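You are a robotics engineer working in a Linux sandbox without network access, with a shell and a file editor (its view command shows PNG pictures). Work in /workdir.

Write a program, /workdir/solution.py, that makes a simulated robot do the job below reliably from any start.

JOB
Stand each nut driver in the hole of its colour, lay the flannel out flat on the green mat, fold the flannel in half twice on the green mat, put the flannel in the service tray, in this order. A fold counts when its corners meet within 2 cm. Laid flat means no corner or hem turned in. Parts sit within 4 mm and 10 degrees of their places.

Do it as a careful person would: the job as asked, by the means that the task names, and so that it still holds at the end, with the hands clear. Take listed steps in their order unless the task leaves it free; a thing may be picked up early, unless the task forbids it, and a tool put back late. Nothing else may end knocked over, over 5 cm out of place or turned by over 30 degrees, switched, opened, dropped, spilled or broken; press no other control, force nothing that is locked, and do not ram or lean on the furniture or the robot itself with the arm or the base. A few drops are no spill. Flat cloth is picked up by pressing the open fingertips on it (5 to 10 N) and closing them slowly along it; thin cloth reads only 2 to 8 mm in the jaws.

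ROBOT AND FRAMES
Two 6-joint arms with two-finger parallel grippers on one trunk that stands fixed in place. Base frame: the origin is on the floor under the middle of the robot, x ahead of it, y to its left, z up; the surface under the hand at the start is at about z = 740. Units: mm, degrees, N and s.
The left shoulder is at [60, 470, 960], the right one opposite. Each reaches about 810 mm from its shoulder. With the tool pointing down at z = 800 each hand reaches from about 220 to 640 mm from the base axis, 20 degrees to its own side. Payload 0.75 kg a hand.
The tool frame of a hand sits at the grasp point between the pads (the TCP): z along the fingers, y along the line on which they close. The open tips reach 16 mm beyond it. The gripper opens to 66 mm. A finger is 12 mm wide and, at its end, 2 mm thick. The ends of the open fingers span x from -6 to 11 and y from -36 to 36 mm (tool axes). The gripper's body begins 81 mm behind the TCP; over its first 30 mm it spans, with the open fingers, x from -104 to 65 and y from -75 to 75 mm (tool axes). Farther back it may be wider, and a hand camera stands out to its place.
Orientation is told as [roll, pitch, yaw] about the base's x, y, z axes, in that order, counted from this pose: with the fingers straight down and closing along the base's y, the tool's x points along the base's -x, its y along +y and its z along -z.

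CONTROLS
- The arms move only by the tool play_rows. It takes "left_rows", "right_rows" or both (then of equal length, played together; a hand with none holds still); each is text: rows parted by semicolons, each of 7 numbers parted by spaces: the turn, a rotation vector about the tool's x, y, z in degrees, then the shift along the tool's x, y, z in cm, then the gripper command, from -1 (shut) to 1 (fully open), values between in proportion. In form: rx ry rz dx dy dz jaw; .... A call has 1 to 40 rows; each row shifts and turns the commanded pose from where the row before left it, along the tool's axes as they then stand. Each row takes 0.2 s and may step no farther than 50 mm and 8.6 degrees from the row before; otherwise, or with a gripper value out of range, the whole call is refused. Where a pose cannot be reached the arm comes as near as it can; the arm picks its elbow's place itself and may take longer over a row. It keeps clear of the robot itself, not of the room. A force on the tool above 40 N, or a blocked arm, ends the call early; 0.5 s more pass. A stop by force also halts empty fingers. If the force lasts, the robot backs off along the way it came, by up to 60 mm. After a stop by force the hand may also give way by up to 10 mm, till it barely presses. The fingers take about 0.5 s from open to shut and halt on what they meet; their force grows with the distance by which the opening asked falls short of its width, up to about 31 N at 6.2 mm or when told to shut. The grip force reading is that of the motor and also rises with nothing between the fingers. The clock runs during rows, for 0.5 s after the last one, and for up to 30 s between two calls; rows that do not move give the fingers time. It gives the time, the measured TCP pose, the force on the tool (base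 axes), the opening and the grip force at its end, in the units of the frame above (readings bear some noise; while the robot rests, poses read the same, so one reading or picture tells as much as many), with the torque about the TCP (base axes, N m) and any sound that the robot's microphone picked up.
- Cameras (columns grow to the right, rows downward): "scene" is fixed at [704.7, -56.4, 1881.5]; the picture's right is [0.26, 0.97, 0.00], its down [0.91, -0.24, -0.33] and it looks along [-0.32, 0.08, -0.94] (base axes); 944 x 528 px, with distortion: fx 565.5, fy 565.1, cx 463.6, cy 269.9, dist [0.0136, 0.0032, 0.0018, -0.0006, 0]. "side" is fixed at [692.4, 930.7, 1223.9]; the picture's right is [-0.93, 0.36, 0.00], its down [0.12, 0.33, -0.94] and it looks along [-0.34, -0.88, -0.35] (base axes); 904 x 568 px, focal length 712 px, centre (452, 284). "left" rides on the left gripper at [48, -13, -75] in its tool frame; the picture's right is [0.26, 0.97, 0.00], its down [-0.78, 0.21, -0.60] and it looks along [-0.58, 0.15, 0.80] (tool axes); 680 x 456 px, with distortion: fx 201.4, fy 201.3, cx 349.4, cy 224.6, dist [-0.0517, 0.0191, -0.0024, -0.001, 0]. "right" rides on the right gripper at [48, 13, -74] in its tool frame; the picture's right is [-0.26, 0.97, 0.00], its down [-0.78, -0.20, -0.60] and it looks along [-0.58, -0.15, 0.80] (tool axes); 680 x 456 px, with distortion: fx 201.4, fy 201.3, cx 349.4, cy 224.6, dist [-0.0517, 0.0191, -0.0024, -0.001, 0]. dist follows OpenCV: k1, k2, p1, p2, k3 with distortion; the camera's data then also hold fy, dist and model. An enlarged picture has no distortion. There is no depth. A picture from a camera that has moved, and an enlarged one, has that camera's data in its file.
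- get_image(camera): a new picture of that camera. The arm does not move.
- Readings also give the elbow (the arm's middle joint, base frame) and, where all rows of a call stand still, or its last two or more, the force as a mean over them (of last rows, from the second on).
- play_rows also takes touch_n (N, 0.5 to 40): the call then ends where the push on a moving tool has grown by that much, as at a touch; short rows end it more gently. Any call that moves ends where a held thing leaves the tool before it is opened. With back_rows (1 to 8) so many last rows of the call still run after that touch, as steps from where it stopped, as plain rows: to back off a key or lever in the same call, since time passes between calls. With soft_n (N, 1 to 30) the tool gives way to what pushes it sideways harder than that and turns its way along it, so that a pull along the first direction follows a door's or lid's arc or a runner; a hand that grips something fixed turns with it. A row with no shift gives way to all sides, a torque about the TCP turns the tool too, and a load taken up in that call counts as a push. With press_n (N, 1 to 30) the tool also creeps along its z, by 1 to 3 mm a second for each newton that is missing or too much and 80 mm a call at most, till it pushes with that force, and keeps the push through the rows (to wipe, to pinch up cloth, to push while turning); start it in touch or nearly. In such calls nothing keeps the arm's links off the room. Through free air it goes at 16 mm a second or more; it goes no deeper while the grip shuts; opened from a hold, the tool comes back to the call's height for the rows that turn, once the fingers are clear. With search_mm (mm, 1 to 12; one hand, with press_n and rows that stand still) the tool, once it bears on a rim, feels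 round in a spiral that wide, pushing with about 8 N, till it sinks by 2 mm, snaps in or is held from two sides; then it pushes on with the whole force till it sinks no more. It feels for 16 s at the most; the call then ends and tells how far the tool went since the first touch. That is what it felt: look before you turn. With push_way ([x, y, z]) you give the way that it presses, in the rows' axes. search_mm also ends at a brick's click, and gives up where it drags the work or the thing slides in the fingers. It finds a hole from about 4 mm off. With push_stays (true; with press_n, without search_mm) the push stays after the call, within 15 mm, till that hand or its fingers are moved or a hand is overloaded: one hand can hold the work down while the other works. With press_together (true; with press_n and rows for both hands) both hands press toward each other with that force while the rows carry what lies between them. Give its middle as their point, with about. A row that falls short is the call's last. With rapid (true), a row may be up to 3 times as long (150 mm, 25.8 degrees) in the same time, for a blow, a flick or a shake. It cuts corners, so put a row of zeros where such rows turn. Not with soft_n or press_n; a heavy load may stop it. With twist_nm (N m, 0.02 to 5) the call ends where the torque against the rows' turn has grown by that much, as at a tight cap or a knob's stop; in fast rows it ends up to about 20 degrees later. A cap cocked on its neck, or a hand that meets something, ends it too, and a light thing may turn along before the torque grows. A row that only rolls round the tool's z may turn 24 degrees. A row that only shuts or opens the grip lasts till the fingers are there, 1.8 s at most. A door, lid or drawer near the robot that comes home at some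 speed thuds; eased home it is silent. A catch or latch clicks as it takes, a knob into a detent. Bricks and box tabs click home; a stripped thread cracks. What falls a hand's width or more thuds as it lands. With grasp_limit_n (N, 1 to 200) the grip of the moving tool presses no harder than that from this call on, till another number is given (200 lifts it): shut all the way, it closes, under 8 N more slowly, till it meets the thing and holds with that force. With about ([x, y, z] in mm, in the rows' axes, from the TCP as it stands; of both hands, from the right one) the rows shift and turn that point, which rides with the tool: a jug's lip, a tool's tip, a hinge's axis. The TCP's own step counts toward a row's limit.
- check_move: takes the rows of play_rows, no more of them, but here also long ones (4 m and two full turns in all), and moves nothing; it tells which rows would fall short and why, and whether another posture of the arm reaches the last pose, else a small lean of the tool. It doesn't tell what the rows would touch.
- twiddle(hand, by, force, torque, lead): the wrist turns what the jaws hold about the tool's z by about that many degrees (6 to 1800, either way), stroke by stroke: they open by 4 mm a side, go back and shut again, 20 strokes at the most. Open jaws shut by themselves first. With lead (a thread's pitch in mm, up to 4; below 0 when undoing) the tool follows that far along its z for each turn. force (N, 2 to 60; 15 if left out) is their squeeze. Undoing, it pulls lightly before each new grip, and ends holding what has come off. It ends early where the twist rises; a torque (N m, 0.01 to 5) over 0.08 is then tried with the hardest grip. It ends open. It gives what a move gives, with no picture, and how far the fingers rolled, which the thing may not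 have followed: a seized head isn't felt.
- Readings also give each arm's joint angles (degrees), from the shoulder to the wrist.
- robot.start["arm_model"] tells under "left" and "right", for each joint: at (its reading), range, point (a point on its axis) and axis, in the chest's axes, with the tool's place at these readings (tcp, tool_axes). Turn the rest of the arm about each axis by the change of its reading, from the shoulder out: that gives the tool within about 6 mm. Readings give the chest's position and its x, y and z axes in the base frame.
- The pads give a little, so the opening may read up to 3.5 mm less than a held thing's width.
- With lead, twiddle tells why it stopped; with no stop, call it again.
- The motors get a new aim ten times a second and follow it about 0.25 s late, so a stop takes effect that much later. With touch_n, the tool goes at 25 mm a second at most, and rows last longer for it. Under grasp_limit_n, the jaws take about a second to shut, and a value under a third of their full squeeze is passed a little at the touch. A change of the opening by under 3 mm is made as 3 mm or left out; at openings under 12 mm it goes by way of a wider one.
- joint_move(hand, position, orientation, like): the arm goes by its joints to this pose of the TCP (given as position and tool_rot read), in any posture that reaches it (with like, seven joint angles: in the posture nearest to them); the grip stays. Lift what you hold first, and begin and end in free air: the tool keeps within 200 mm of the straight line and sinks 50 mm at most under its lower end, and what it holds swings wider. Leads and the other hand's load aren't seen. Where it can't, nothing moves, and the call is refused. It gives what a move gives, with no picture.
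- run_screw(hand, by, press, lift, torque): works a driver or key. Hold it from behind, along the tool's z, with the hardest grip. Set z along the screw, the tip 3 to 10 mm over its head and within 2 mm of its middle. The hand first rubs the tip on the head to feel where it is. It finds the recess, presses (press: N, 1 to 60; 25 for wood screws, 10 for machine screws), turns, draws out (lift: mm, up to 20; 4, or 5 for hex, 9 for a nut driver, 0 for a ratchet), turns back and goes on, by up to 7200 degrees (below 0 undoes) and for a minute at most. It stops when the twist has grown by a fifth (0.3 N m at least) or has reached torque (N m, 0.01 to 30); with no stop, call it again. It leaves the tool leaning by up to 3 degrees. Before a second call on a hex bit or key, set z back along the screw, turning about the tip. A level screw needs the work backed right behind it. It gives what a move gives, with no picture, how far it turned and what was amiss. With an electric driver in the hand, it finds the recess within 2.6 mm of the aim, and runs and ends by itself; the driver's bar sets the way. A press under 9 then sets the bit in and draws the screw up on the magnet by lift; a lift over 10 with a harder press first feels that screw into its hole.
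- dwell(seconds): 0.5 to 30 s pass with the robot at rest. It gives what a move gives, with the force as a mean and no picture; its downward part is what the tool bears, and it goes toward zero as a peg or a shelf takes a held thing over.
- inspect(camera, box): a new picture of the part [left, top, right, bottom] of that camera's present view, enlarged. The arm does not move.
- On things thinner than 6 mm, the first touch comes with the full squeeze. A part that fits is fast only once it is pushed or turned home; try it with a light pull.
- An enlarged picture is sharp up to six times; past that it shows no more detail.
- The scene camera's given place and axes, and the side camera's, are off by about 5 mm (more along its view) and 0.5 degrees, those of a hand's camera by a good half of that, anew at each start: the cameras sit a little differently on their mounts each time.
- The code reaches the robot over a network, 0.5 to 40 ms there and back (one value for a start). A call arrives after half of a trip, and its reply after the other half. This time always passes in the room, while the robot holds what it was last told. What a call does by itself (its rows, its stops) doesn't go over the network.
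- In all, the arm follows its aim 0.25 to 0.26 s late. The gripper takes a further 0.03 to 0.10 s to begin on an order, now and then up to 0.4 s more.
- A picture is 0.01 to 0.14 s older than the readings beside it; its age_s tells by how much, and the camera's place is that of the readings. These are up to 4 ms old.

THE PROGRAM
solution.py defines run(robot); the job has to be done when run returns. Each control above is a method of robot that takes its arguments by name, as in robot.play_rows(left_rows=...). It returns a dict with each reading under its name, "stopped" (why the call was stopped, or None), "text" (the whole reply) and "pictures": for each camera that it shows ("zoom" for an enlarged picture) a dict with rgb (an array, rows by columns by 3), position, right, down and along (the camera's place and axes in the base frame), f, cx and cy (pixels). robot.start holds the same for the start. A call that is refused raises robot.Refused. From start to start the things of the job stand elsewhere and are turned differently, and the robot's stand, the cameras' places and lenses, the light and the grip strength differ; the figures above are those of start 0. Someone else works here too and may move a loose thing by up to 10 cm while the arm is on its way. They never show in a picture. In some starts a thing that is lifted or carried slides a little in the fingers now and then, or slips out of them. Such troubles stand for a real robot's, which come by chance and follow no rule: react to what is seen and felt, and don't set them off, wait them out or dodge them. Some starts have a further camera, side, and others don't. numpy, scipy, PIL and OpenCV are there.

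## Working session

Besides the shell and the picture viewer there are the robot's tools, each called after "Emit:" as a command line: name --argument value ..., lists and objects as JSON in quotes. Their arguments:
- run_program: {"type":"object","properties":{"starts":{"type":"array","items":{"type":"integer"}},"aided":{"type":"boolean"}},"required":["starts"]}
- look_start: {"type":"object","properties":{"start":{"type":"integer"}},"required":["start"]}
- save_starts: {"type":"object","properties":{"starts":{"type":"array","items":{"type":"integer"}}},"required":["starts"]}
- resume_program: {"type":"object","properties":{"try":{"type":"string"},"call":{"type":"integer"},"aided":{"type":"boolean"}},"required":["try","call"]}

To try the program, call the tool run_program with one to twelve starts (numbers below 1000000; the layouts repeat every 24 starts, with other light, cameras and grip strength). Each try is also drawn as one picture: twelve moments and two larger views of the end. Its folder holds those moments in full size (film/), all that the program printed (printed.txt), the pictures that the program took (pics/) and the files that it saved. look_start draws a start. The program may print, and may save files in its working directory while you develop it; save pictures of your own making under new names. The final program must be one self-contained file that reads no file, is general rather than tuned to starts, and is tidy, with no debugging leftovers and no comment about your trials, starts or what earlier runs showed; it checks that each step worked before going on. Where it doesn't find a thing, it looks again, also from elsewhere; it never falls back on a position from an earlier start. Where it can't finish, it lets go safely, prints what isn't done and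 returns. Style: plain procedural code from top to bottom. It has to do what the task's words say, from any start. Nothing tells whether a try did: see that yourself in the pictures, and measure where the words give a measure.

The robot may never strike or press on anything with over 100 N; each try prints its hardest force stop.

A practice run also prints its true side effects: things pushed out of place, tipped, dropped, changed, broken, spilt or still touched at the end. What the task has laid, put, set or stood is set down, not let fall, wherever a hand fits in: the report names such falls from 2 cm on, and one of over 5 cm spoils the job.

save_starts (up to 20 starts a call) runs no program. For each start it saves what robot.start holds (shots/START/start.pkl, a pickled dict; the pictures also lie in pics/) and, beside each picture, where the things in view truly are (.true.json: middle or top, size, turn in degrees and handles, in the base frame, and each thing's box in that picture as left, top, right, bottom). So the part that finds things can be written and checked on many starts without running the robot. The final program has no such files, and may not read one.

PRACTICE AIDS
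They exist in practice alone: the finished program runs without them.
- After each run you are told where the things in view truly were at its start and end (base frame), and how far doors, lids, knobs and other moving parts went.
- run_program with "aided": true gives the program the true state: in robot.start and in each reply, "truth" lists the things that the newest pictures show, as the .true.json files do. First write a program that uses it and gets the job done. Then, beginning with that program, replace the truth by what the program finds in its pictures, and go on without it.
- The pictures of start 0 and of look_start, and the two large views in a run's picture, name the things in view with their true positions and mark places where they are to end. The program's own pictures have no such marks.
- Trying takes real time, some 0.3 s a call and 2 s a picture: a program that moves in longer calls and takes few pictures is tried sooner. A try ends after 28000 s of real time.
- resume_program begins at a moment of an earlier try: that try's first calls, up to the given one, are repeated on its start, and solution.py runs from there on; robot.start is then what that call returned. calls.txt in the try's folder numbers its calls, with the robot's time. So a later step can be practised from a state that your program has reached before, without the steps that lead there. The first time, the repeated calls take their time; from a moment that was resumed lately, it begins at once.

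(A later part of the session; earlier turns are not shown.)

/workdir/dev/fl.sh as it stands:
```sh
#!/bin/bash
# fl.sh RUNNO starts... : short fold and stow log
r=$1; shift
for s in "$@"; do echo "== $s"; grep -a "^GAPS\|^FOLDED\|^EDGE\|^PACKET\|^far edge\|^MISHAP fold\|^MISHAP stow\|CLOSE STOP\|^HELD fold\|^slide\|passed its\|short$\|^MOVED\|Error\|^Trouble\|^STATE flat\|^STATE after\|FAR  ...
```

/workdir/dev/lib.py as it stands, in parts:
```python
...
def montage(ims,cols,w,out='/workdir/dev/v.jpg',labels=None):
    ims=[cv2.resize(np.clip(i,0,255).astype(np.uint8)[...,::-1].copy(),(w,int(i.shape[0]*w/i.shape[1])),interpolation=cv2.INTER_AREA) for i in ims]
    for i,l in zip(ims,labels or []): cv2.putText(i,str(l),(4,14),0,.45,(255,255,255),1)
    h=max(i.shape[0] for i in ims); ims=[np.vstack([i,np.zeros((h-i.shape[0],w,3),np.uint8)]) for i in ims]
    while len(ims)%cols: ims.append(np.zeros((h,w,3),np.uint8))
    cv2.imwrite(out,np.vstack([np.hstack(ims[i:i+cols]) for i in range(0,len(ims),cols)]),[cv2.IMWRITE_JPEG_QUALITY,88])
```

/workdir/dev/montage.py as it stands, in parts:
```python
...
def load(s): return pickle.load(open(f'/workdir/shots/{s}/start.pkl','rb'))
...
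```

Emit:
run_program --starts '[101,103,104,106,107,108,109,110,111,114,116,117]' --aided true

```text
start 101: the program crashed; ended at 836 s after 505 calls; force stops 0; side effects: none; picture: runs/105_start101/film.png
truly, at the start (base frame, mm): service tray middle [513.0, 232.0, 769.0], turned -90.0 degrees; red nut driver middle [493.0, 163.0, 756.0], turned -90.0 degrees; orange nut driver middle [493.0, 347.0, 756.0], turned -90.0 degrees; yellow nut driver middle [493.0, 117.0, 756.0], turned -90.0 degrees; green nut driver middle [493.0, 255.0, 756.0], turned -90.0 degrees; blue nut driver middle [494.0, 301.0, 756.0], turned -90.0 degrees; black nut driver middle [493.0, 209.0, 756.0], turned -90.0 degrees; flannel middle [542.0, -197.0, 764.0], its own corners [[618.0, -201.0, 741.0], [539.0, -300.0, 741.0], [455.0, -277.0, 743.0], [613.0, -91.0, 741.0]], 19% lying open; service tray top [492.0, 232.0, 746.0], turned -90.0 degrees
truly, at the end (base frame, mm): service tray middle [513.0, 232.0, 769.0], turned -90.0 degrees; red nut driver middle [633.0, 361.0, 813.0], turned 90.0 degrees; orange nut driver middle [635.0, 309.0, 813.0], turned 90.0 degrees; yellow nut driver middle [633.0, 256.0, 813.0], turned 90.0 degrees; green nut driver middle [633.0, 206.0, 813.0], turned 91.0 degrees; blue nut driver middle [634.0, 154.0, 813.0], turned 90.0 degrees; black nut driver middle [633.0, 103.0, 813.0], turned 90.0 degrees; flannel middle [487.0, 40.0, 752.0], its own corners [[418.0, -50.0, 741.0], [418.0, -60.0, 747.0], [418.0, -67.0, 741.0], [417.0, -51.0, 743.0]], 25% lying open; green mat top [540.0, -178.0, 740.0], turned -90.0 degrees; service tray top [492.0, 232.0, 746.0], turned -90.0 degrees; folded blue work t-shirt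 middle [563.0, 571.0, 769.0], turned -89.0 degrees; folded blue work t-shirt middle [580.0, 576.0, 749.0], turned -91.0 degrees
Traceback (most recent call last):
  File "solution.py", line 2622, in run
    steps[0][1]()
    ~~~~~~~~~~~^^
  File "solution.py", line 2510, in stow_flannel
    take_at_edge(packet, STRIP_DEPTH / 2, -32)
    ~~~~~~~~~~~~^^^^^^^^^^^^^^^^^^^^^^^^^^^^^^
  File "solution.py", line 2391, in take_at_edge
    cloth, left, right = slide_to_edge(cloth, lane)
                         ~~~~~~~~~~~~~^^^^^^^^^^^^^
  File "solution.py", line 2353, in slide_to_edge
    slide(cloth, right + (STRIP_DEPTH / 2 - lane) * direction(way + 90) - along * direction(way), shift, wrap(S.mat[2] - 90 - way))
    ~~~~~^^^^^^^^^^^^^^^^^^^^^^^^^^^^^^^^^^^^^^^^^^^^^^^^^^^^^^^^^^^^^^^^^^^^^^^^^^^^^^^^^^^^^^^^^^^^^^^^^^^^^^^^^^^^^^^^^^^^^^^^^^
  File "solution.py", line 1824, in slide
    spots = np.array(spots)[value_at(cloth, cloth.depth, spots) > 42]
                            ~~~~~~~~^^^^^^^^^^^^^^^^^^^^^^^^^^^
  File "solution.py", line 1380, in value_at
    return sample(layer, cells.reshape(-1, 1, 2)).reshape(places.shape[:-1])
           ~~~~~~^^^^^^^^^^^^^^^^^^^^^^^^^^^^^^^^
  File "solution.py", line 232, in sample
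    values = cv2.remap(image, grid.reshape(len(grid), -1, 2), None, cv2.INTER_LINEAR)
                              ~~~~~~~~~~~~^^^^^^^^^^^^^^^^^^
ValueError: cannot reshape array of size 0 into shape (0,newaxis,2)

start 103: the program ran to its end; ended at 1148 s after 755 calls; force stops 0; side effects: none; picture: runs/105_start103/film.png
truly, at the start (base frame, mm): service tray middle [563.0, 232.0, 769.0], turned -90.0 degrees; red nut driver middle [544.0, 163.0, 756.0], turned -90.0 degrees; orange nut driver middle [543.0, 347.0, 756.0], turned -90.0 degrees; yellow nut driver middle [543.0, 117.0, 756.0], turned -90.0 degrees; green nut driver middle [543.0, 255.0, 756.0], turned -90.0 degrees; blue nut driver middle [544.0, 301.0, 756.0], turned -90.0 degrees; black nut driver middle [543.0, 209.0, 756.0], turned -90.0 degrees; flannel middle [482.0, -147.0, 761.0], its own corners [[569.0, -154.0, 754.0], [513.0, -261.0, 742.0], [412.0, -246.0, 741.0], [516.0, -48.0, 741.0]], 21% lying open; green mat top [590.0, -178.0, 740.0], turned -90.0 degrees; service tray top [542.0, 232.0, 746.0], turned -90.0 degrees
truly, at the end (base frame, mm): service tray middle [563.0, 232.0, 769.0], turned -90.0 degrees; red nut driver middle [684.0, 362.0, 813.0], turned 89.0 degrees; orange nut driver middle [684.0, 309.0, 813.0], turned 88.0 degrees; yellow nut driver middle [684.0, 256.0, 813.0], turned 91.0 degrees; green nut driver middle [682.0, 204.0, 813.0], turned 90.0 degrees; blue nut driver middle [682.0, 152.0, 813.0], turned 90.0 degrees; black nut driver middle [684.0, 103.0, 813.0], turned 75.0 degrees; flannel middle [549.0, 51.0, 753.0], its own corners [[507.0, -47.0, 742.0], [513.0, -61.0, 741.0], [512.0, -62.0, 753.0], [509.0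, -47.0, 741.0]], 23% lying open; green mat top [590.0, -178.0, 740.0], turned -90.0 degrees; service tray top [542.0, 232.0, 746.0], turned -90.0 degrees; folded blue work t-shirt middle [614.0, 571.0, 769.0], turned -89.0 degrees
Not done: putting the flannel in the tray (the folded flannel could not be brought into the tray).

start 104: the program ran to its end; ended at 726 s after 570 calls; force stops 0; side effects: none; picture: runs/105_start104/film.png
truly, at the start (base frame, mm): service tray middle [463.0, 232.0, 769.0], turned -90.0 degrees; red nut driver middle [444.0, 163.0, 756.0], turned -90.0 degrees; orange nut driver middle [443.0, 347.0, 756.0], turned -90.0 degrees; yellow nut driver middle [443.0, 117.0, 756.0], turned -90.0 degrees; green nut driver middle [443.0, 255.0, 756.0], turned -90.0 degrees; blue nut driver middle [444.0, 301.0, 756.0], turned -90.0 degrees; black nut driver middle [443.0, 209.0, 756.0], turned -90.0 degrees; flannel middle [479.0, -121.0, 759.0], its own corners [[552.0, -134.0, 743.0], [471.0, -233.0, 744.0], [365.0, -175.0, 741.0], [553.0, -3.0, 741.0]], 21% lying open; green mat top [490.0, -178.0, 740.0], turned -90.0 degrees; service tray top [442.0, 232.0, 746.0], turned -90.0 degrees
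truly, at the end (base frame, mm): service tray middle [463.0, 232.0, 769.0], turned -90.0 degrees; red nut driver middle [443.0, 159.0, 756.0], turned -93.0 degrees; orange nut driver middle [582.0, 311.0, 813.0], turned 90.0 degrees; yellow nut driver middle [582.0, 258.0, 813.0], turned 90.0 degrees; green nut driver middle [583.0, 206.0, 813.0], turned 92.0 degrees; blue nut driver middle [583.0, 155.0, 813.0], turned 96.0 degrees; black nut driver middle [440.0, 191.0, 756.0], turned 83.0 degrees; flannel middle [479.0, -121.0, 759.0], its own corners [[552.0, -134.0, 743.0], [471.0, -233.0, 744.0], [365.0, -175.0, 741.0], [553.0, -3.0, 741.0]], 21% lying open; green mat top [490.0, -178.0, 740.0], turned -90.0 degrees; service tray top [442.0, 232.0, 746.0], turned -90.0 degrees; folded blue work t-shirt middle [514.0, 571.0, 769.0], turned -89.0 degrees; folded blue work t-shirt middle [531.0, 576.0, 749.0], turned -91.0 degrees
Not done: standing the nut drivers; laying the flannel flat and folding it; putting the flannel in the tray (not standing: black, red).

start 106: the program ran to its end; ended at 1585 s after 1085 calls; force stops 0; side effects: none; picture: runs/105_start106/film.png
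truly, at the start (base frame, mm): service tray middle [463.0, 32.0, 769.0], turned -90.0 degrees; red nut driver middle [444.0, -37.0, 756.0], turned -90.0 degrees; orange nut driver middle [443.0, 147.0, 756.0], turned -90.0 degrees; yellow nut driver middle [443.0, -83.0, 756.0], turned -90.0 degrees; green nut driver middle [443.0, 55.0, 756.0], turned -90.0 degrees; blue nut driver middle [444.0, 101.0, 756.0], turned -90.0 degrees; black nut driver middle [443.0, 9.0, 756.0], turned -90.0 degrees; flannel middle [393.0, -332.0, 762.0], its own corners [[470.0, -333.0, 747.0], [412.0, -445.0, 743.0], [319.0, -423.0, 741.0], [443.0, -247.0, 754.0]], 19% lying open; green mat top [490.0, -378.0, 740.0], turned -90.0 degrees; service tray top [442.0, 32.0, 746.0], turned -90.0 degrees
truly, at the end (base frame, mm): service tray middle [463.0, 33.0, 769.0], turned -90.0 degrees; red nut driver middle [585.0, 161.0, 813.0], turned 90.0 degrees; orange nut driver middle [583.0, 112.0, 813.0], turned 90.0 degrees; yellow nut driver middle [585.0, 59.0, 813.0], turned 114.0 degrees; green nut driver middle [586.0, 5.0, 813.0], turned 85.0 degrees; blue nut driver middle [583.0, -45.0, 813.0], turned 59.0 degrees; black nut driver middle [585.0, -97.0, 813.0], turned 90.0 degrees; flannel middle [462.0, -301.0, 748.0], its own corners [[400.0, -108.0, 747.0], [310.0, -445.0, 741.0], [497.0, -524.0, 755.0], [540.0, -154.0, 748.0]], 56% lying open; green mat top [490.0, -378.0, 740.0], turned -90.0 degrees; service tray top [442.0, 33.0, 746.0], turned -90.0 degrees; folded blue work t-shirt middle [514.0, 371.0, 769.0], turned -89.0 degrees; folded blue work t-shirt middle [531.0, 376.0, 749.0], turned -91.0 degrees
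Not done: laying the flannel flat and folding it; putting the flannel in the tray (time).

start 107: the program ran to its end; ended at 1305 s after 782 calls; force stops 0; side effects: none; picture: runs/105_start107/film.png
truly, at the start (base frame, mm): service tray middle [413.0, 82.0, 769.0], turned -90.0 degrees; red nut driver middle [394.0, 13.0, 756.0], turned -90.0 degrees; orange nut driver middle [393.0, 197.0, 756.0], turned -90.0 degrees; yellow nut driver middle [393.0, -33.0, 756.0], turned -90.0 degrees; green nut driver middle [393.0, 105.0, 756.0], turned -90.0 degrees; blue nut driver middle [394.0, 151.0, 756.0], turned -90.0 degrees; black nut driver middle [393.0, 59.0, 756.0], turned -90.0 degrees; flannel middle [431.0, -303.0, 761.0], its own corners [[500.0, -315.0, 743.0], [447.0, -417.0, 741.0], [337.0, -341.0, 741.0], [514.0, -183.0, 741.0]], 19% lying open; service tray top [392.0, 82.0, 746.0], turned -90.0 degrees; folded blue work t-shirt middle [464.0, 421.0, 769.0], turned -89.0 degrees; folded blue work t-shirt middle [481.0, 426.0, 749.0], turned -91.0 degrees
truly, at the end (base frame, mm): service tray middle [413.0, 82.0, 769.0], turned -90.0 degrees; red nut driver middle [533.0, 211.0, 813.0], turned 89.0 degrees; orange nut driver middle [533.0, 159.0, 813.0], turned 90.0 degrees; yellow nut driver middle [533.0, 108.0, 813.0], turned 91.0 degrees; green nut driver middle [532.0, 55.0, 813.0], turned 90.0 degrees; blue nut driver middle [533.0, 5.0, 813.0], turned 90.0 degrees; black nut driver middle [534.0, -47.0, 813.0], turned 69.0 degrees; flannel middle [361.0, -295.0, 740.0], its own corners [[529.0, -488.0, 745.0], [508.0, -97.0, 758.0], [200.0, -107.0, 718.0], [205.0, -490.0, 725.0]], 96% lying open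; green mat top [440.0, -328.0, 740.0], turned -90.0 degrees; service tray top [392.0, 82.0, 746.0], turned -90.0 degrees; folded blue work t-shirt middle [464.0, 421.0, 769.0], turned -89.0 degrees; folded blue work t-shirt middle [481.0, 426.0, 749.0], turned -91.0 degrees
Not done: laying the flannel flat and folding it; putting the flannel in the tray (time).

start 108: the program ran to its end; ended at 1433 s after 821 calls; force stops 0; side effects: none; picture: runs/105_start108/film.png
truly, at the start (base frame, mm): service tray middle [413.0, 182.0, 769.0], turned -90.0 degrees; red nut driver middle [393.0, 113.0, 756.0], turned -90.0 degrees; orange nut driver middle [393.0, 297.0, 756.0], turned -90.0 degrees; yellow nut driver middle [393.0, 67.0, 756.0], turned -90.0 degrees; green nut driver middle [393.0, 205.0, 756.0], turned -90.0 degrees; blue nut driver middle [394.0, 251.0, 756.0], turned -90.0 degrees; black nut driver middle [393.0, 159.0, 756.0], turned -90.0 degrees; flannel middle [454.0, -164.0, 763.0], its own corners [[527.0, -182.0, 741.0], [456.0, -276.0, 741.0], [347.0, -226.0, 741.0], [518.0, -74.0, 741.0]], 19% lying open; green mat top [440.0, -228.0, 740.0], turned -90.0 degrees; service tray top [392.0, 182.0, 746.0], turned -90.0 degrees
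truly, at the end (base frame, mm): service tray middle [413.0, 182.0, 769.0], turned -90.0 degrees; red nut driver middle [532.0, 311.0, 813.0], turned 89.0 degrees; orange nut driver middle [533.0, 258.0, 813.0], turned 90.0 degrees; yellow nut driver middle [533.0, 206.0, 813.0], turned 89.0 degrees; green nut driver middle [532.0, 155.0, 813.0], turned 89.0 degrees; blue nut driver middle [533.0, 104.0, 813.0], turned 90.0 degrees; black nut driver middle [533.0, 52.0, 813.0], turned 90.0 degrees; flannel middle [362.0, -317.0, 740.0], its own corners [[449.0, -123.0, 741.0], [429.0, -486.0, 706.0], [434.0, -503.0, 711.0], [448.0, -125.0, 753.0]], 49% lying open; green mat top [440.0, -228.0, 740.0], turned -90.0 degrees; service tray top [392.0, 182.0, 746.0], turned -90.0 degrees; folded blue work t-shirt middle [463.0, 521.0, 769.0], turned -89.0 degrees; folded blue work t-shirt middle [480.0, 526.0, 749.0], turned -91.0 degrees
Not done: laying the flannel flat and folding it; putting the flannel in the tray (time).

start 109: the program ran to its end; ended at 860 s after 563 calls; force stops 1, the hardest at 40 N; side effects: none; picture: runs/105_start109/film.png
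truly, at the start (base frame, mm): service tray middle [413.0, 282.0, 769.0], turned -90.0 degrees; red nut driver middle [394.0, 213.0, 756.0], turned -90.0 degrees; orange nut driver middle [393.0, 397.0, 756.0], turned -90.0 degrees; yellow nut driver middle [393.0, 167.0, 756.0], turned -90.0 degrees; green nut driver middle [393.0, 305.0, 756.0], turned -90.0 degrees; blue nut driver middle [394.0, 351.0, 756.0], turned -90.0 degrees; black nut driver middle [393.0, 259.0, 756.0], turned -90.0 degrees; flannel middle [381.0, -86.0, 763.0], its own corners [[461.0, -87.0, 746.0], [399.0, -189.0, 742.0], [301.0, -181.0, 741.0], [421.0, 21.0, 743.0]], 19% lying open; green mat top [440.0, -128.0, 740.0], turned -90.0 degrees; service tray top [392.0, 282.0, 746.0], turned -90.0 degrees
truly, at the end (base frame, mm): service tray middle [413.0, 282.0, 769.0], turned -90.0 degrees; red nut driver middle [533.0, 412.0, 813.0], turned 96.0 degrees; orange nut driver middle [533.0, 359.0, 813.0], turned 89.0 degrees; yellow nut driver middle [535.0, 306.0, 813.0], turned 90.0 degrees; green nut driver middle [534.0, 257.0, 813.0], turned 90.0 degrees; blue nut driver middle [534.0, 204.0, 813.0], turned 91.0 degrees; black nut driver middle [533.0, 152.0, 813.0], turned 89.0 degrees; flannel middle [371.0, 262.0, 750.0], its own corners [[295.0, 161.0, 747.0], [285.0, 193.0, 758.0], [295.0, 159.0, 750.0], [294.0, 164.0, 748.0]], 26% lying open; green mat top [440.0, -128.0, 740.0], turned -90.0 degrees; service tray top [392.0, 282.0, 746.0], turned -90.0 degrees; folded blue work t-shirt middle [464.0, 621.0, 769.0], turned -89.0 degrees; folded blue work t-shirt middle [481.0, 626.0, 749.0], turned -91.0 degrees
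Not done: putting the flannel in the tray (the corners of a fold do not meet).

start 110: the program ran to its end; ended at 1399 s after 836 calls; force stops 0; side effects: none; picture: runs/105_start110/film.png
truly, at the start (base frame, mm): service tray middle [363.0, 432.0, 769.0], turned -90.0 degrees; red nut driver middle [344.0, 363.0, 756.0], turned -90.0 degrees; orange nut driver middle [343.0, 547.0, 756.0], turned -90.0 degrees; yellow nut driver middle [343.0, 317.0, 756.0], turned -90.0 degrees; green nut driver middle [343.0, 455.0, 756.0], turned -90.0 degrees; blue nut driver middle [344.0, 501.0, 756.0], turned -90.0 degrees; black nut driver middle [343.0, 409.0, 756.0], turned -90.0 degrees; flannel middle [311.0, 74.0, 761.0], its own corners [[391.0, 57.0, 741.0], [316.0, -38.0, 742.0], [217.0, -1.0, 741.0], [365.0, 175.0, 741.0]], 20% lying open; green mat top [390.0, 22.0, 740.0], turned -90.0 degrees; service tray top [342.0, 432.0, 746.0], turned -90.0 degrees
truly, at the end (base frame, mm): service tray middle [363.0, 432.0, 769.0], turned -90.0 degrees; red nut driver middle [483.0, 562.0, 813.0], turned 89.0 degrees; orange nut driver middle [483.0, 509.0, 813.0], turned 110.0 degrees; yellow nut driver middle [483.0, 459.0, 813.0], turned 76.0 degrees; green nut driver middle [483.0, 406.0, 813.0], turned 94.0 degrees; blue nut driver middle [483.0, 355.0, 813.0], turned 89.0 degrees; black nut driver middle [483.0, 302.0, 813.0], turned 92.0 degrees; flannel middle [337.0, 73.0, 743.0], its own corners [[422.0, 148.0, 742.0], [411.0, 185.0, 747.0], [414.0, 180.0, 751.0], [416.0, 149.0, 741.0]], 28% lying open; green mat top [390.0, 22.0, 740.0], turned -90.0 degrees; service tray top [342.0, 432.0, 746.0], turned -90.0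 degrees; folded blue work t-shirt middle [414.0, 771.0, 769.0], turned -89.0 degrees; folded blue work t-shirt middle [431.0, 776.0, 749.0], turned -91.0 degrees
Not done: laying the flannel flat and folding it; putting the flannel in the tray (time).

start 111: the program ran to its end; ended at 1352 s after 844 calls; force stops 0; side effects: none; picture: runs/105_start111/film.png
truly, at the start (base frame, mm): service tray middle [463.0, 332.0, 769.0], turned -90.0 degrees; red nut driver middle [444.0, 263.0, 756.0], turned -90.0 degrees; orange nut driver middle [443.0, 447.0, 756.0], turned -90.0 degrees; yellow nut driver middle [443.0, 217.0, 756.0], turned -90.0 degrees; green nut driver middle [443.0, 355.0, 756.0], turned -90.0 degrees; blue nut driver middle [444.0, 401.0, 756.0], turned -90.0 degrees; black nut driver middle [443.0, 309.0, 756.0], turned -90.0 degrees; flannel middle [463.0, -105.0, 760.0], its own corners [[539.0, -109.0, 748.0], [472.0, -215.0, 744.0], [378.0, -186.0, 741.0], [507.0, -16.0, 741.0]], 18% lying open; green mat top [490.0, -78.0, 740.0], turned -90.0 degrees; service tray top [442.0, 332.0, 746.0], turned -90.0 degrees
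truly, at the end (base frame, mm): service tray middle [463.0, 332.0, 769.0], turned -90.0 degrees; red nut driver middle [584.0, 464.0, 813.0], turned 80.0 degrees; orange nut driver middle [584.0, 411.0, 813.0], turned 95.0 degrees; yellow nut driver middle [582.0, 360.0, 813.0], turned 101.0 degrees; green nut driver middle [585.0, 308.0, 813.0], turned 92.0 degrees; blue nut driver middle [582.0, 254.0, 813.0], turned 90.0 degrees; black nut driver middle [583.0, 202.0, 813.0], turned 94.0 degrees; flannel middle [391.0, -70.0, 743.0], its own corners [[467.0, -268.0, 745.0], [465.0, 120.0, 760.0], [476.0, 124.0, 747.0], [462.0, -265.0, 743.0]], 51% lying open; green mat top [490.0, -78.0, 740.0], turned -90.0 degrees; service tray top [442.0, 332.0, 746.0], turned -90.0 degrees; folded blue work t-shirt middle [514.0, 671.0, 769.0], turned -89.0 degrees; folded blue work t-shirt middle [531.0, 676.0, 749.0], turned -91.0 degrees
Not done: laying the flannel flat and folding it; putting the flannel in the tray (time).

start 114: the program ran to its end; ended at 1347 s after 853 calls; force stops 0; side effects: none; picture: runs/105_start114/film.png
truly, at the start (base frame, mm): service tray middle [463.0, 132.0, 769.0], turned -90.0 degrees; red nut driver middle [444.0, 63.0, 756.0], turned -90.0 degrees; orange nut driver middle [443.0, 247.0, 756.0], turned -90.0 degrees; yellow nut driver middle [443.0, 17.0, 756.0], turned -90.0 degrees; green nut driver middle [443.0, 155.0, 756.0], turned -90.0 degrees; blue nut driver middle [444.0, 201.0, 756.0], turned -90.0 degrees; black nut driver middle [443.0, 109.0, 756.0], turned -90.0 degrees; flannel middle [480.0, -239.0, 760.0], its own corners [[552.0, -243.0, 749.0], [490.0, -348.0, 742.0],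 [416.0, -321.0, 741.0], [529.0, -154.0, 741.0]], 18% lying open; green mat top [490.0, -278.0, 740.0], turned -90.0 degrees; service tray top [442.0, 132.0, 746.0], turned -90.0 degrees
truly, at the end (base frame, mm): service tray middle [463.0, 132.0, 769.0], turned -90.0 degrees; red nut driver middle [582.0, 262.0, 813.0], turned 83.0 degrees; orange nut driver middle [583.0, 209.0, 813.0], turned 101.0 degrees; yellow nut driver middle [584.0, 157.0, 813.0], turned 85.0 degrees; green nut driver middle [583.0, 107.0, 813.0], turned 90.0 degrees; blue nut driver middle [583.0, 54.0, 813.0], turned 90.0 degrees; black nut driver middle [584.0, 2.0, 813.0], turned 70.0 degrees; flannel middle [425.0, -67.0, 751.0], its own corners [[352.0, -163.0, 745.0], [352.0, -162.0, 743.0], [353.0, -159.0, 741.0], [351.0, -154.0, 746.0]], 23% lying open; green mat top [490.0, -278.0, 740.0], turned -90.0 degrees; service tray top [442.0, 132.0, 746.0], turned -90.0 degrees; folded blue work t-shirt middle [514.0, 471.0, 769.0], turned -89.0 degrees; folded blue work t-shirt middle [531.0, 476.0, 749.0], turned -91.0 degrees
Not done: putting the flannel in the tray (time).

start 116: the program ran to its end; ended at 1331 s after 814 calls; force stops 3, the hardest at 42 N; side effects: none; picture: runs/105_start116/film.png
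truly, at the start (base frame, mm): service tray middle [413.0, 132.0, 769.0], turned -90.0 degrees; red nut driver middle [394.0, 63.0, 756.0], turned -90.0 degrees; orange nut driver middle [393.0, 247.0, 756.0], turned -90.0 degrees; yellow nut driver middle [393.0, 17.0, 756.0], turned -90.0 degrees; green nut driver middle [393.0, 155.0, 756.0], turned -90.0 degrees; blue nut driver middle [394.0, 201.0, 756.0], turned -90.0 degrees; black nut driver middle [393.0, 109.0, 756.0], turned -90.0 degrees; flannel middle [436.0, -191.0, 760.0], its own corners [[512.0, -189.0, 749.0], [458.0, -301.0, 748.0], [345.0, -271.0, 741.0], [474.0, -127.0, 742.0]], 18% lying open; green mat top [440.0, -278.0, 740.0], turned -90.0 degrees; service tray top [392.0, 132.0, 746.0], turned -90.0 degrees
truly, at the end (base frame, mm): service tray middle [412.0, 135.0, 769.0], turned -91.0 degrees; red nut driver middle [535.0, 262.0, 813.0], turned 89.0 degrees; orange nut driver middle [533.0, 210.0, 813.0], turned 150.0 degrees; yellow nut driver middle [532.0, 160.0, 813.0], turned 91.0 degrees; green nut driver middle [533.0, 108.0, 813.0], turned 90.0 degrees; blue nut driver middle [532.0, 55.0, 813.0], turned 88.0 degrees; black nut driver middle [531.0, 3.0, 813.0], turned 85.0 degrees; flannel middle [379.0, -68.0, 751.0], its own corners [[310.0, -167.0, 744.0], [312.0, -164.0, 743.0], [311.0, -168.0, 741.0], [306.0, -156.0, 747.0]], 23% lying open; green mat top [440.0, -278.0, 740.0], turned -90.0 degrees; service tray top [391.0, 135.0, 746.0], turned -91.0 degrees; folded blue work t-shirt middle [464.0, 471.0, 769.0], turned -89.0 degrees
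Not done: putting the flannel in the tray (time).

start 117: the program ran to its end; ended at 943 s after 530 calls; force stops 0; side effects: none; picture: runs/105_start117/film.png
truly, at the start (base frame, mm): service tray middle [413.0, 182.0, 769.0], turned -90.0 degrees; red nut driver middle [393.0, 113.0, 756.0], turned -90.0 degrees; orange nut driver middle [393.0, 297.0, 756.0], turned -90.0 degrees; yellow nut driver middle [393.0, 67.0, 756.0], turned -90.0 degrees; green nut driver middle [393.0, 205.0, 756.0], turned -90.0 degrees; blue nut driver middle [394.0, 251.0, 756.0], turned -90.0 degrees; black nut driver middle [393.0, 159.0, 756.0], turned -90.0 degrees; flannel middle [446.0, -203.0, 763.0], its own corners [[523.0, -193.0, 748.0], [476.0, -307.0, 742.0], [398.0, -306.0, 741.0], [486.0, -78.0, 741.0]], 19% lying open; service tray top [392.0, 182.0, 746.0], turned -90.0 degrees
truly, at the end (base frame, mm): service tray middle [413.0, 182.0, 769.0], turned -90.0 degrees; red nut driver middle [393.0, 113.0, 756.0], turned -91.0 degrees; orange nut driver middle [533.0, 260.0, 813.0], turned 101.0 degrees; yellow nut driver middle [397.0, 82.0, 756.0], turned 83.0 degrees; green nut driver middle [533.0, 157.0, 813.0], turned 89.0 degrees; blue nut driver middle [533.0, 105.0, 813.0], turned 90.0 degrees; black nut driver middle [533.0, 53.0, 813.0], turned 96.0 degrees; flannel middle [446.0, -203.0, 763.0], its own corners [[523.0, -193.0, 748.0], [476.0, -307.0, 742.0], [398.0, -306.0, 741.0], [486.0, -78.0, 741.0]], 19% lying open; green mat top [440.0, -228.0, 740.0], turned -90.0 degrees; service tray top [392.0, 182.0, 746.0], turned -90.0 degrees; folded blue work t-shirt middle [463.0, 521.0, 769.0], turned -89.0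 degrees; folded blue work t-shirt middle [480.0, 526.0, 749.0], turned -91.0 degrees
Not done: standing the nut drivers; laying the flannel flat and folding it; putting the flannel in the tray (not standing: yellow, red).
```

```bash
cd /workdir; bash dev/fl.sh 105 101 103 109 114 116 | cut -c1-110 | awk '/^==/{n=0} {if(n++<75)print}'
```

```text
== 101
STATE after0 t 64.5
STATE after1 t 269.1
short@346
FAR FROM COMMAND
slide [51.6 -0.2] 0.0 ('right', ([ 594.3, -167.6]), 24)
STATE flat t 550.0
far edge [[-0.1 -1. ]
GAPS1 lowered [-39, -8, 10] [-33, -4, 6] 3d 41
GAPS1 released [-12, 2, 18] [-9, -1, 16] 3d 22
GAPS1 combed [-5, 2, 14] [-2, -1, 12] 3d 15
slide [17. -0.1] 0.0 ('right', ([ 466.9, -167.2]), 0)
GAPS1 patted [-1, 2, 9] [-1, -1, 11] 3d 11
FOLDED? [395.3 170.2 398.4 169.9] [167.9 170.4] [398.9 168.3] share 0.5
EDGE 398.8 -93.5 -179.6 -0.8
slide [ -0.4 -104.3] 0.8 ('right', ([ 444.7, -274.7]), 0)
EDGE 398.8 -90.6 -284.7 -0.1
HELD fold 2.3 26.8
GAPS2 lowered [-11, 8, 40] [-5, 3, 42] [2, -1, 6] 3d 42 xy 16
GAPS2 released [9, 1, 6] [18, 1, 0] [2, -1, 2] 3d 18 xy 18
GAPS2 combed [11, 0, 6] [18, 0, 0] [2, -1, 2] 3d 18 xy 18
GAPS2 patted [11, -1, 6] [18, -2, 0] [1, -1, 2] 3d 18 xy 18
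FOLDED? [170. 199.4 167.8 198.4] [202.2 203. ] [201.3 170.1] share 0.2
STATE after2 t 781.0
PACKET [201.2 170.2] fold at [-92.4 -73.2] way -92 inside -326
GAPS2 look [11, -1, 6] [18, -1, 0] [1, -1, 2] 3d 18 xy 18
EDGE 201.1 -94.5 -73.1 -2.1
slide [ -0.9 -210.9] 2.1 ('right', ([ 449.2, -168.2]), 0)
EDGE 201.1 -90.9 -286.3 -2.0
HELD fold 12.4 26.1
wall end [-160. -145.] 62.0
GAPS2 wall [10, 0, 6] [18, 0, 0] [2, -1, 2] 3d 18 xy 18
PACKET [131.1 168.4] fold at [-52.3 251.5] way 96 inside -2
GAPS2 look [10, -1, 6] [17, -2, 0] [1, -1, 2] 3d 17 xy 17
slide [ -20.7 -246.5] 179.3 None
PACKET [130.9 168.6] fold at [-38.7 121.1] way -84 inside -132
GAPS2 look [-10, 1, 6] [-17, 2, 0] [-1, 1, 2] 3d 17 xy 17
EDGE 130.8 -39.9 121.0 6.0
== 103
STATE after0 t 64.0
STATE after1 t 259.6
slide [-134.5 -18.3] 0.0 ('right', ([573.9, -34.4]), 28)
slide [36.9 0.1] 0.0 ('right', ([ 424.5, -288. ]), 0)
slide [18.6 13.6] 0.0 ('right', ([438. , -44.9]), 4)
slide [21.9 0.1] 0.0 ('right', ([ 443. , -272.2]), 0)
slide [96.4 0.3] 0.0 ('right', ([ 604.3, -159.8]), 44)
slide [78.7 0.3] 0.0 ('right', ([ 627. , -151.6]), 48)
STATE flat t 680.2
far edge [[-0.3 0.1]
GAPS1 lowered [-47, -6, 14] [-29, 10, 48] 3d 57
GAPS1 released [-18, -5, 25] [2, 7, 9] 3d 31
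GAPS1 combed [7, -13, 2] [2, 7, 9] 3d 15
slide [13.6 0. ] 0.0 ('right', ([ 524. , -160.6]), 0)
GAPS1 patted [4, -3, 1] [1, 9, 8] 3d 12
FOLDED? [398.2 169.6 391.5 168.9] [165.4 168.7] [397.5 166.8] share 0.5
EDGE 397.4 -87.5 -177.1 -0.2
slide [ 0.4 -106.8] 0.2 ('right', ([ 500.2, -268.3]), 0)
EDGE 397.4 -84.9 -284.3 0.5
HELD fold 2.3 33.5
GAPS2 lowered [-2, -2, 1] [-12, 3, 45] [-31, 1, 50] 3d 59 xy 31
GAPS2 released [-1, 1, 12] [-15, 3, 0] [-16, 1, 1] 3d 19 xy 16
GAPS2 combed [-1, 1, 12] [-15, 3, 0] [-16, 1, 1] 3d 19 xy 16
GAPS2 patted [-2, 0, 11] [-15, 4, 0] [-17, 1, 1] 3d 18 xy 17
FOLDED? [168.5 198.7 166.5 200.7] [203.2 202.3] [201.4 167.8] share 0.2
STATE after2 t 891.1
PACKET [201.5 167.9] fold at [-86.8 -59.5] way -92 inside -313
GAPS2 look [-2, 0, 11] [-15, 4, 0] [-17, 1, 1] 3d 18 xy 17
EDGE 201.5 -87.7 -59.4 -1.7
slide [ 0.8 -224.5] 1.7 ('right', ([ 504.8, -150.6]), 0)
EDGE 201.5 -82.0 -284.9 -1.0
HELD fold 3.1 33.0
wall end [-160. -145.] 62.0
GAPS2 wall [1, -1, 11] [-14, -4, 0] [-14, -6, 1] 3d 19 xy 16
PACKET [189.1 166.7] fold at [-80.4 318.7] way 115 inside 66
GAPS2 look [0, -1, 11] [-14, 2, 0] [-15, 0, 1] 3d 19 xy 16
HELD fold 0.0 25.0
PACKET [182. 166.2] fold at [-75.9 313.3] way 114 inside 60
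GAPS2 look [1, -1, 12] [-14, 2, 0] [-15, 0, 1] 3d 19 xy 16
HELD fold 0.0 22.7
PACKET [168.6 173. ] fold at [-63.8 303.1] way 111 inside 50
GAPS2 look [1, -1, 12] [-15, 1, 0] [-15, -1, 1] 3d 19 xy 16
HELD fold 0.0 25.7
PACKET [169.3 172.8] fold at [-64.2 304.2] way 111 inside 51
GAPS2 look [1, -1, 12] [-15, 1, 0] [-15, -1, 1] 3d 19 xy 16
HELD fold 0.0 25.3
PACKET [170.6 173.8] fold at [-63. 310.6] way 109 inside 57
GAPS2 look [1, -1, 12] [-15, 1, 0] [-15, -1, 1] 3d 19 xy 16
HELD fold 0.0 24.2
PACKET [176.6 166.8] fold at [-71.1 309.3] way 112 inside 56
GAPS2 look [1, -1, 12] [-14, 2, 0] [-15, 0, 1] 3d 19 xy 16
HELD fold 0.0 24.1
PACKET [158.7 175.8] fold at [-55.8 303.7] way 106 inside 51
GAPS2 look [1, -1, 12] [-15, 0, 0] [-15, -2, 1] 3d 19 xy 16
HELD fold 0.0 26.4
PACKET [164.4 174.4] fold at [-60.3 301.2] way 109 inside 48
GAPS2 look [1, -1, 12] [-15, 1, 0] [-15, -1, 1] 3d 19 xy 16
HELD fold 0.0 23.4
PACKET [170.4 171.8] fold at [-65.1 304.4] way 111 inside 51
GAPS2 look [1, -1, 12] [-14, 1, 0] [-15, 0, 1] 3d 19 xy 16
HELD fold 0.0 22.5
PACKET [166.1 172.8] fold at [-62.1 301.7] way 110 inside 49
GAPS2 look [1, -1, 12] [-15, 1, 0] [-15, -1, 1] 3d 19 xy 16
HELD fold 0.0 25.9
PACKET [171. 171.7] fold at [-65.8 305. ] way 112 inside 52
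GAPS2 look [1, -1, 12] [-14, 1, 0] [-15, 0, 1] 3d 19 xy 16
HELD fold 0.0 22.5
== 109
STATE after0 t 60.8
STATE after1 t 268.9
slide [35. -0.2] 0.0 ('right', ([ 300.1, -272.5]), 0)
slide [65.4 -0.4] 0.0 ('right', ([ 491.1, -132.6]), 4)
STATE flat t 564.8
far edge [[ 1.2 -1.5]
GAPS1 lowered [-44, -6, 17] [-37, 0, 20] 3d 47
GAPS1 released [-51, 2, 4] [-44, -4, 11] 3d 51
GAPS1 combed [-1, -8, 12] [3, 6, 4] 3d 14
slide [13.1 -0.1] 0.0 ('right', ([ 369.6, -134. ]), 0)
FORCE@696

GAPS1 patted [1, -5, 8] [2, 6, 4] 3d 9
FOLDED? [397.1 169.5 392.7 162.4] [168.2 166.2] [396.5 167.4] share 0.5
EDGE 396.5 -78.7 -201.9 3.6
slide [ -0.6 -82. ] -3.6 ('right', ([ 353.8, -247.9]), 0)
EDGE 396.5 -77.3 -285.4 3.0
HELD fold 9.8 32.5
GAPS2 lowered [-36, 0, 42] [-14, -4, 42] [-4, -2, 2] 3d 55 xy 36
GAPS2 released [-16, 0, 1] [-12, 3, 1] [-7, -3, 12] 3d 16 xy 16
GAPS2 combed [6, -4, 12] [13, -4, 0] [-4, -2, 1] 3d 17 xy 17
GAPS2 patted [7, -5, 13] [13, -4, 0] [-4, -3, 1] 3d 17 xy 17
FOLDED? [170. 199.2 168.9 202.9] [202.5 202.1] [202.3 169.3] share 0.2
STATE after2 t 782.1
PACKET [202.2 169.3] fold at [-92.8 -88.5] way -86 inside -342
GAPS2 look [7, -5, 13] [13, -4, 0] [-4, -3, 1] 3d 17 xy 17
EDGE 202.1 -94.5 -88.6 4.3
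slide [ -1.3 -195.4] -4.3 ('right', ([ 340.8, -134.3]), 0)
EDGE 202.1 -88.5 -284.2 3.9
HELD fold 4.0 33.4
wall end [-160. -145.] 62.0
GAPS2 wall [2, -6, 13] [10, -5, 0] [-4, -3, 1] 3d 15 xy 14
PACKET [184.8 171.3] fold at [-63.2 308. ] way 92 inside 55
GAPS2 look [2, -6, 13] [10, -5, 0] [-3, -3, 1] 3d 15 xy 13
HELD fold 2.0 32.1
GAPS2 drag [-24, -11, 12] [3, -1, 2] [-4, -3, 1] 3d 31 xy 29
GAPS2 drag [-32, -9, 11] [2, 0, 3] [-3, -1, 1] 3d 36 xy 35
GAPS2 drag [-32, -9, 11] [2, 0, 3] [-3, -1, 1] 3d 36 xy 35
PACKET [199.8 3.3] fold at [-168.4 491.8] way 90 inside 239
GAPS2 look [-32, -10, 11] [2, 0, 3] [-3, -1, 1] 3d 36 xy 35
slide [102.4 12.9] 0.0 None
PACKET [199.7 3.5] fold at [-168.6 491.6] way 90 inside 238
GAPS2 look [-32, -10, 11] [2, 0, 3] [-3, -1, 1] 3d 36 xy 35
slide [102.5 13.1] 0.0 None
PACKET [199.8 3.5] fold at [-168.4 491.7] way 90 inside 238
GAPS2 look [-32, -10, 11] [2, 0, 3] [-3, -1, 1] 3d 36 xy 35
slide [102.4 13. ] 0.0 None
PACKET [199.6 3.4] fold at [-168.4 491.7] way 90 inside 238
GAPS2 look [-32, -10, 11] [2, 0, 3] [-3, -1, 1] 3d 36 xy 35
slide [102.4 13. ] 0.0 None
PACKET [199.7 167.7] fold at [-66.6 491.6] way 90 inside 238
GAPS2 look [-32, -10, 11] [2, 0, 3] [-3, -1, 1] 3d 36 xy 35
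FOLDED? [163.7 207.6 163.9 193.1] [194.6 206.5] [199.7 167.7] share 0.2
== 114
STATE after0 t 71.1
STATE after1 t 277.5
FAR FROM COMMAND
slide [87. -0.8] 0.0 ('right', ([ 522.5, -256. ]), 0)
STATE flat t 570.1
far edge [[ 2.1 -1. ]
GAPS1 lowered [-36, -1, 7] [-40, 2, 14] 3d 43
GAPS1 released [-14, 1, 23] [-7, -3, 0] 3d 27
GAPS1 combed [-3, 2, 17] [7, 4, 1] 3d 17
slide [12.5 -0.1] 0.0 ('right', ([ 422.1, -264.6]), 0)
GAPS1 patted [0, 3, 13] [7, 3, 2] 3d 13
FOLDED? [397.7 168.9 395.9 163.8] [166.7 169.6] [398.1 167.1] share 0.5
EDGE 398.0 -95.4 -177.8 -0.1
slide [ -1. -106.2] 0.1 ('right', ([ 394.7, -370.7]), 0)
EDGE 398.0 -90.5 -286.8 -0.3
HELD fold 2.6 26.7
GAPS2 lowered [-60, 22, 6] [1, 12, 43] [3, -2, 8] 3d 72 xy 68
GAPS2 released [-47, 32, 26] [21, 3, 3] [3, -3, 1] 3d 78 xy 74
GAPS2 released [9, 9, 13] [21, 3, 2] [3, -3, 1] 3d 21 xy 21
GAPS2 combed [8, 7, 14] [21, 2, 1] [3, -4, 1] 3d 21 xy 21
GAPS2 patted [-18, -4, 1] [-21, -2, 0] [-11, 4, 11] 3d 21 xy 21
FOLDED? [166.9 199.4 163.4 192.1] [197.1 204.2] [200.4 168.5] share 0.2
MISHAP fold the corners of a fold do not meet
slide [85. -1.2] 0.0 ('right', ([ 523.1, -255.7]), 0)
STATE flat t 1064.6
far edge [[-1.8 2.3]
GAPS1 lowered [-35, -5, 11] [-40, -2, 8] 3d 41
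GAPS1 released [-18, 1, 20] [0, 1, 11] 3d 27
GAPS1 combed [-4, 3, 14] [3, 1, 6] 3d 15
slide [19.6 -0.2] 0.0 ('right', ([ 415.5, -265.2]), 0)
slide [12.6 -0.1] 0.0 ('right', ([ 434. , -264.8]), 0)
GAPS1 patted [-2, 2, 11] [3, 1, 5] 3d 11
FOLDED? [398.9 169.8 397.9 164.5] [167.1 169.4] [398. 167.2] share 0.5
EDGE 397.9 -65.7 -181.6 4.2
slide [ -0.9 -102.3] -4.2 ('right', ([ 417.9, -375.2]), 0)
EDGE 397.9 -62.8 -287.5 3.2
HELD fold 2.4 26.8
GAPS2 lowered [-17, 7, 29] [-10, 1, 34] [1, 0, 8] 3d 35 xy 19
GAPS2 released [-7, 1, 6] [4, 0, 6] [2, -1, 2] 3d 11 xy 11
GAPS2 combed [-5, -2, 5] [5, -1, 4] [2, -2, 2] 3d 10 xy 10
GAPS2 patted [-5, -3, 5] [5, -1, 4] [3, -2, 2] 3d 10 xy 10
FOLDED? [168.2 198. 164.5 192.7] [198. 203.3] [199.7 169. ] share 0.2
STATE after2 t 1292.2
PACKET [199.7 169.1] fold at [-71.5 -85.2] way -87 inside -338
GAPS2 look [-5, -3, 5] [5, -1, 4] [3, -2, 2] 3d 10 xy 10
EDGE 199.6 -73.0 -85.2 3.4
slide [ -1.8 -198.7] -3.4 ('right', ([ 415.6, -278.5]), 0)
EDGE 199.6 -67.2 -285.8 3.1
HELD fold 4.1 26.6
wall end [-160. -145.] 62.0
GAPS2 wall [-6, -2, 5] [4, -1, 4] [2, -2, 2] 3d 10 xy 10
== 116
STATE after0 t 72.5
STATE after1 t 294.8
slide [-117.1 47.4] 0.0 ('right', ([ 424.9, -205.9]), 0)
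slide [43.7 0.1] 0.0 ('right', ([ 281.6, -338.9]), 0)
FAR FROM COMMAND
slide [66.3 0.1] 0.0 ('right', ([ 487.1, -257.1]), 0)
FORCE@903

slide [63.8 0.1] 0.0 ('right', ([ 494.6, -270.2]), 0)
FORCE@1074

STATE flat t 1084.6
far edge [[-1.7 -0.4]
GAPS1 lowered [-29, -15, 20] [-41, -3, 8] 3d 42
GAPS1 released [1, 16, 2] [-4, -4, 1] 3d 16
GAPS1 combed [1, -10, 1] [2, 5, 3] 3d 10
FORCE@1195

GAPS1 patted [-1, -6, 1] [3, 4, 2] 3d 6
FOLDED? [402.4 164. 395.5 165.9] [168.5 167.2] [397.8 167.8] share 0.5
EDGE 397.7 -87.9 -194.4 1.8
slide [ 0.1 -89.5] -1.8 ('right', ([ 349.8, -390.5]), 0)
EDGE 397.7 -78.9 -287.9 1.6
HELD fold 2.5 29.4
GAPS2 lowered [-20, 2, 27] [-16, 3, 30] [-6, 1, 1] 3d 34 xy 20
GAPS2 released [-10, -5, 7] [-2, -2, 3] [-3, 1, 2] 3d 13 xy 11
GAPS2 combed [-11, -5, 6] [-2, -1, 3] [-4, 2, 2] 3d 13 xy 12
GAPS2 patted [-12, -6, 6] [-2, -2, 3] [-4, 1, 2] 3d 15 xy 13
FOLDED? [168.2 195.7 164.9 194.1] [198.9 197.6] [198.6 170.5] share 0.2
STATE after2 t 1279.4
PACKET [198.5 170.4] fold at [-83.1 -82.6] way -89 inside -336
GAPS2 look [-12, -6, 6] [-2, -2, 3] [-4, 1, 2] 3d 15 xy 13
EDGE 198.5 -85.3 -82.6 1.1
slide [ 0.3 -201.3] -1.1 ('right', ([ 356.4, -278.6]), 0)
EDGE 198.5 -77.6 -286.4 0.6
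HELD fold 8.4 27.5
wall end [-160. -145.] 62.0
GAPS2 wall [-11, -5, 6] [-1, -1, 3] [-3, 1, 2] 3d 13 xy 12
```

```bash
cd /workdir && for s in 101 103 109 114 116; do echo $s $(grep -a -A12 "^wall end" runs/105_start$s/log.txt | grep -a "pic c" | head -1); done; ls runs/105_start101 | grep "^[hv]" | tail -8;  ls runs/105_start103 | grep "^[hv]" | tail -50 | head -20; ls runs/105_start109 | grep "^[hv]" | tail -20; ls runs/105_start114 | grep "^[hv]" | tail -5; ls runs/105_start116 | grep "^[hv]" | tail -5; cat dev/pick.py
```

```text
101 pic c092_scenez
103 pic c114_scenez
109 pic c094_scenez
114 pic c178_scenez
116 pic c180_scenez
v074.jpg
v078.jpg
v082.jpg
v084.jpg
v086.jpg
v088.jpg
v092.jpg
v093.jpg
h125_left.jpg
h128_left.jpg
h129_left.jpg
h132_left.jpg
h133_left.jpg
h136_left.jpg
h137_left.jpg
h140_left.jpg
h141_left.jpg
h144_left.jpg
h145_left.jpg
h148_left.jpg
h149_left.jpg
h152_left.jpg
h153_left.jpg
h156_left.jpg
h157_left.jpg
v028.jpg
v070.jpg
v072.jpg
v064.jpg
v066.jpg
v068.jpg
v070.jpg
v071.jpg
v072.jpg
v073.jpg
v075.jpg
v076.jpg
v080.jpg
v084.jpg
v086.jpg
v088.jpg
v090.jpg
v094.jpg
v098.jpg
v099.jpg
v100.jpg
v101.jpg
v102.jpg
v168.jpg
v170.jpg
v172.jpg
v174.jpg
v178.jpg
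v170.jpg
v172.jpg
v174.jpg
v176.jpg
v180.jpg
# pick.py cols w RUN_start:lo-hi ... : all saved pictures with counts in these ranges
exec(open('/workdir/dev/lib.py').read())
cols,w=int(sys.argv[1]),int(sys.argv[2]); ims=[]; box=eval(os.environ.get('BOX','None'))
for a in sys.argv[3:]:
    r,rng=a.split(':'); lo,hi=map(int,rng.split('-')); d='/workdir/runs/%s_start%s/'%tuple(r.split('_'))
    fs=sorted([f for p in os.environ.get('PATS','s*_*.jpg v*.jpg h*.jpg').split() for f in glob.glob(d+p) if lo<=int(os.path.basename(f)[1:4])<=hi],key=lambda f:(int(os.path.basename(f)[1:4]),os.path.basename(f)[0]!='v',f))
    for f in fs:
        i=cv2.imread(f)[...,::-1]; n=os.path.basename(f)
        i=i[65:-65,65:-50] if n[0]=='v' else i if n[0]=='h' else i[box[1]:box[3],box[0]:box[2]] if box else i[:450,180:700]
        ims.append((i,r[4:]+' '+n[:8]))
montage([i for i,_ in ims],cols,w,labels=[l for _,l in ims])
```

```bash
cd /workdir && cat > dev/cc.py <<'EOF'
# cc.py cols w RUN_start:n,n,n ... : saved close-ups as they were taken
exec(open('/workdir/dev/lib.py').read())
cols,w=int(sys.argv[1]),int(sys.argv[2]); ims=[]
for a in sys.argv[3:]:
    r,ns=a.split(':'); d='/workdir/runs/%s_start%s/'%tuple(r.split('_'))
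    for n in ns.split(','):
        for f in glob.glob(d+'c%03d_*.pkl'%int(n)):
            c=pickle.load(open(f,'rb'))['camera']; i=cv2.imdecode(c['rgb'],1)[...,::-1]; ims.append((i,r[4:]+' '+os.path.basename(f)[:9]))
montage([i for i,_ in ims],cols,w,labels=[l for _,l in ims])
EOF
python3 dev/cc.py 4 470 105_101:92 105_103:114,115,116,117,118,119,120 105_109:94,95,96,97,98 105_114:178 105_116:180
```

```text
(no output)
```

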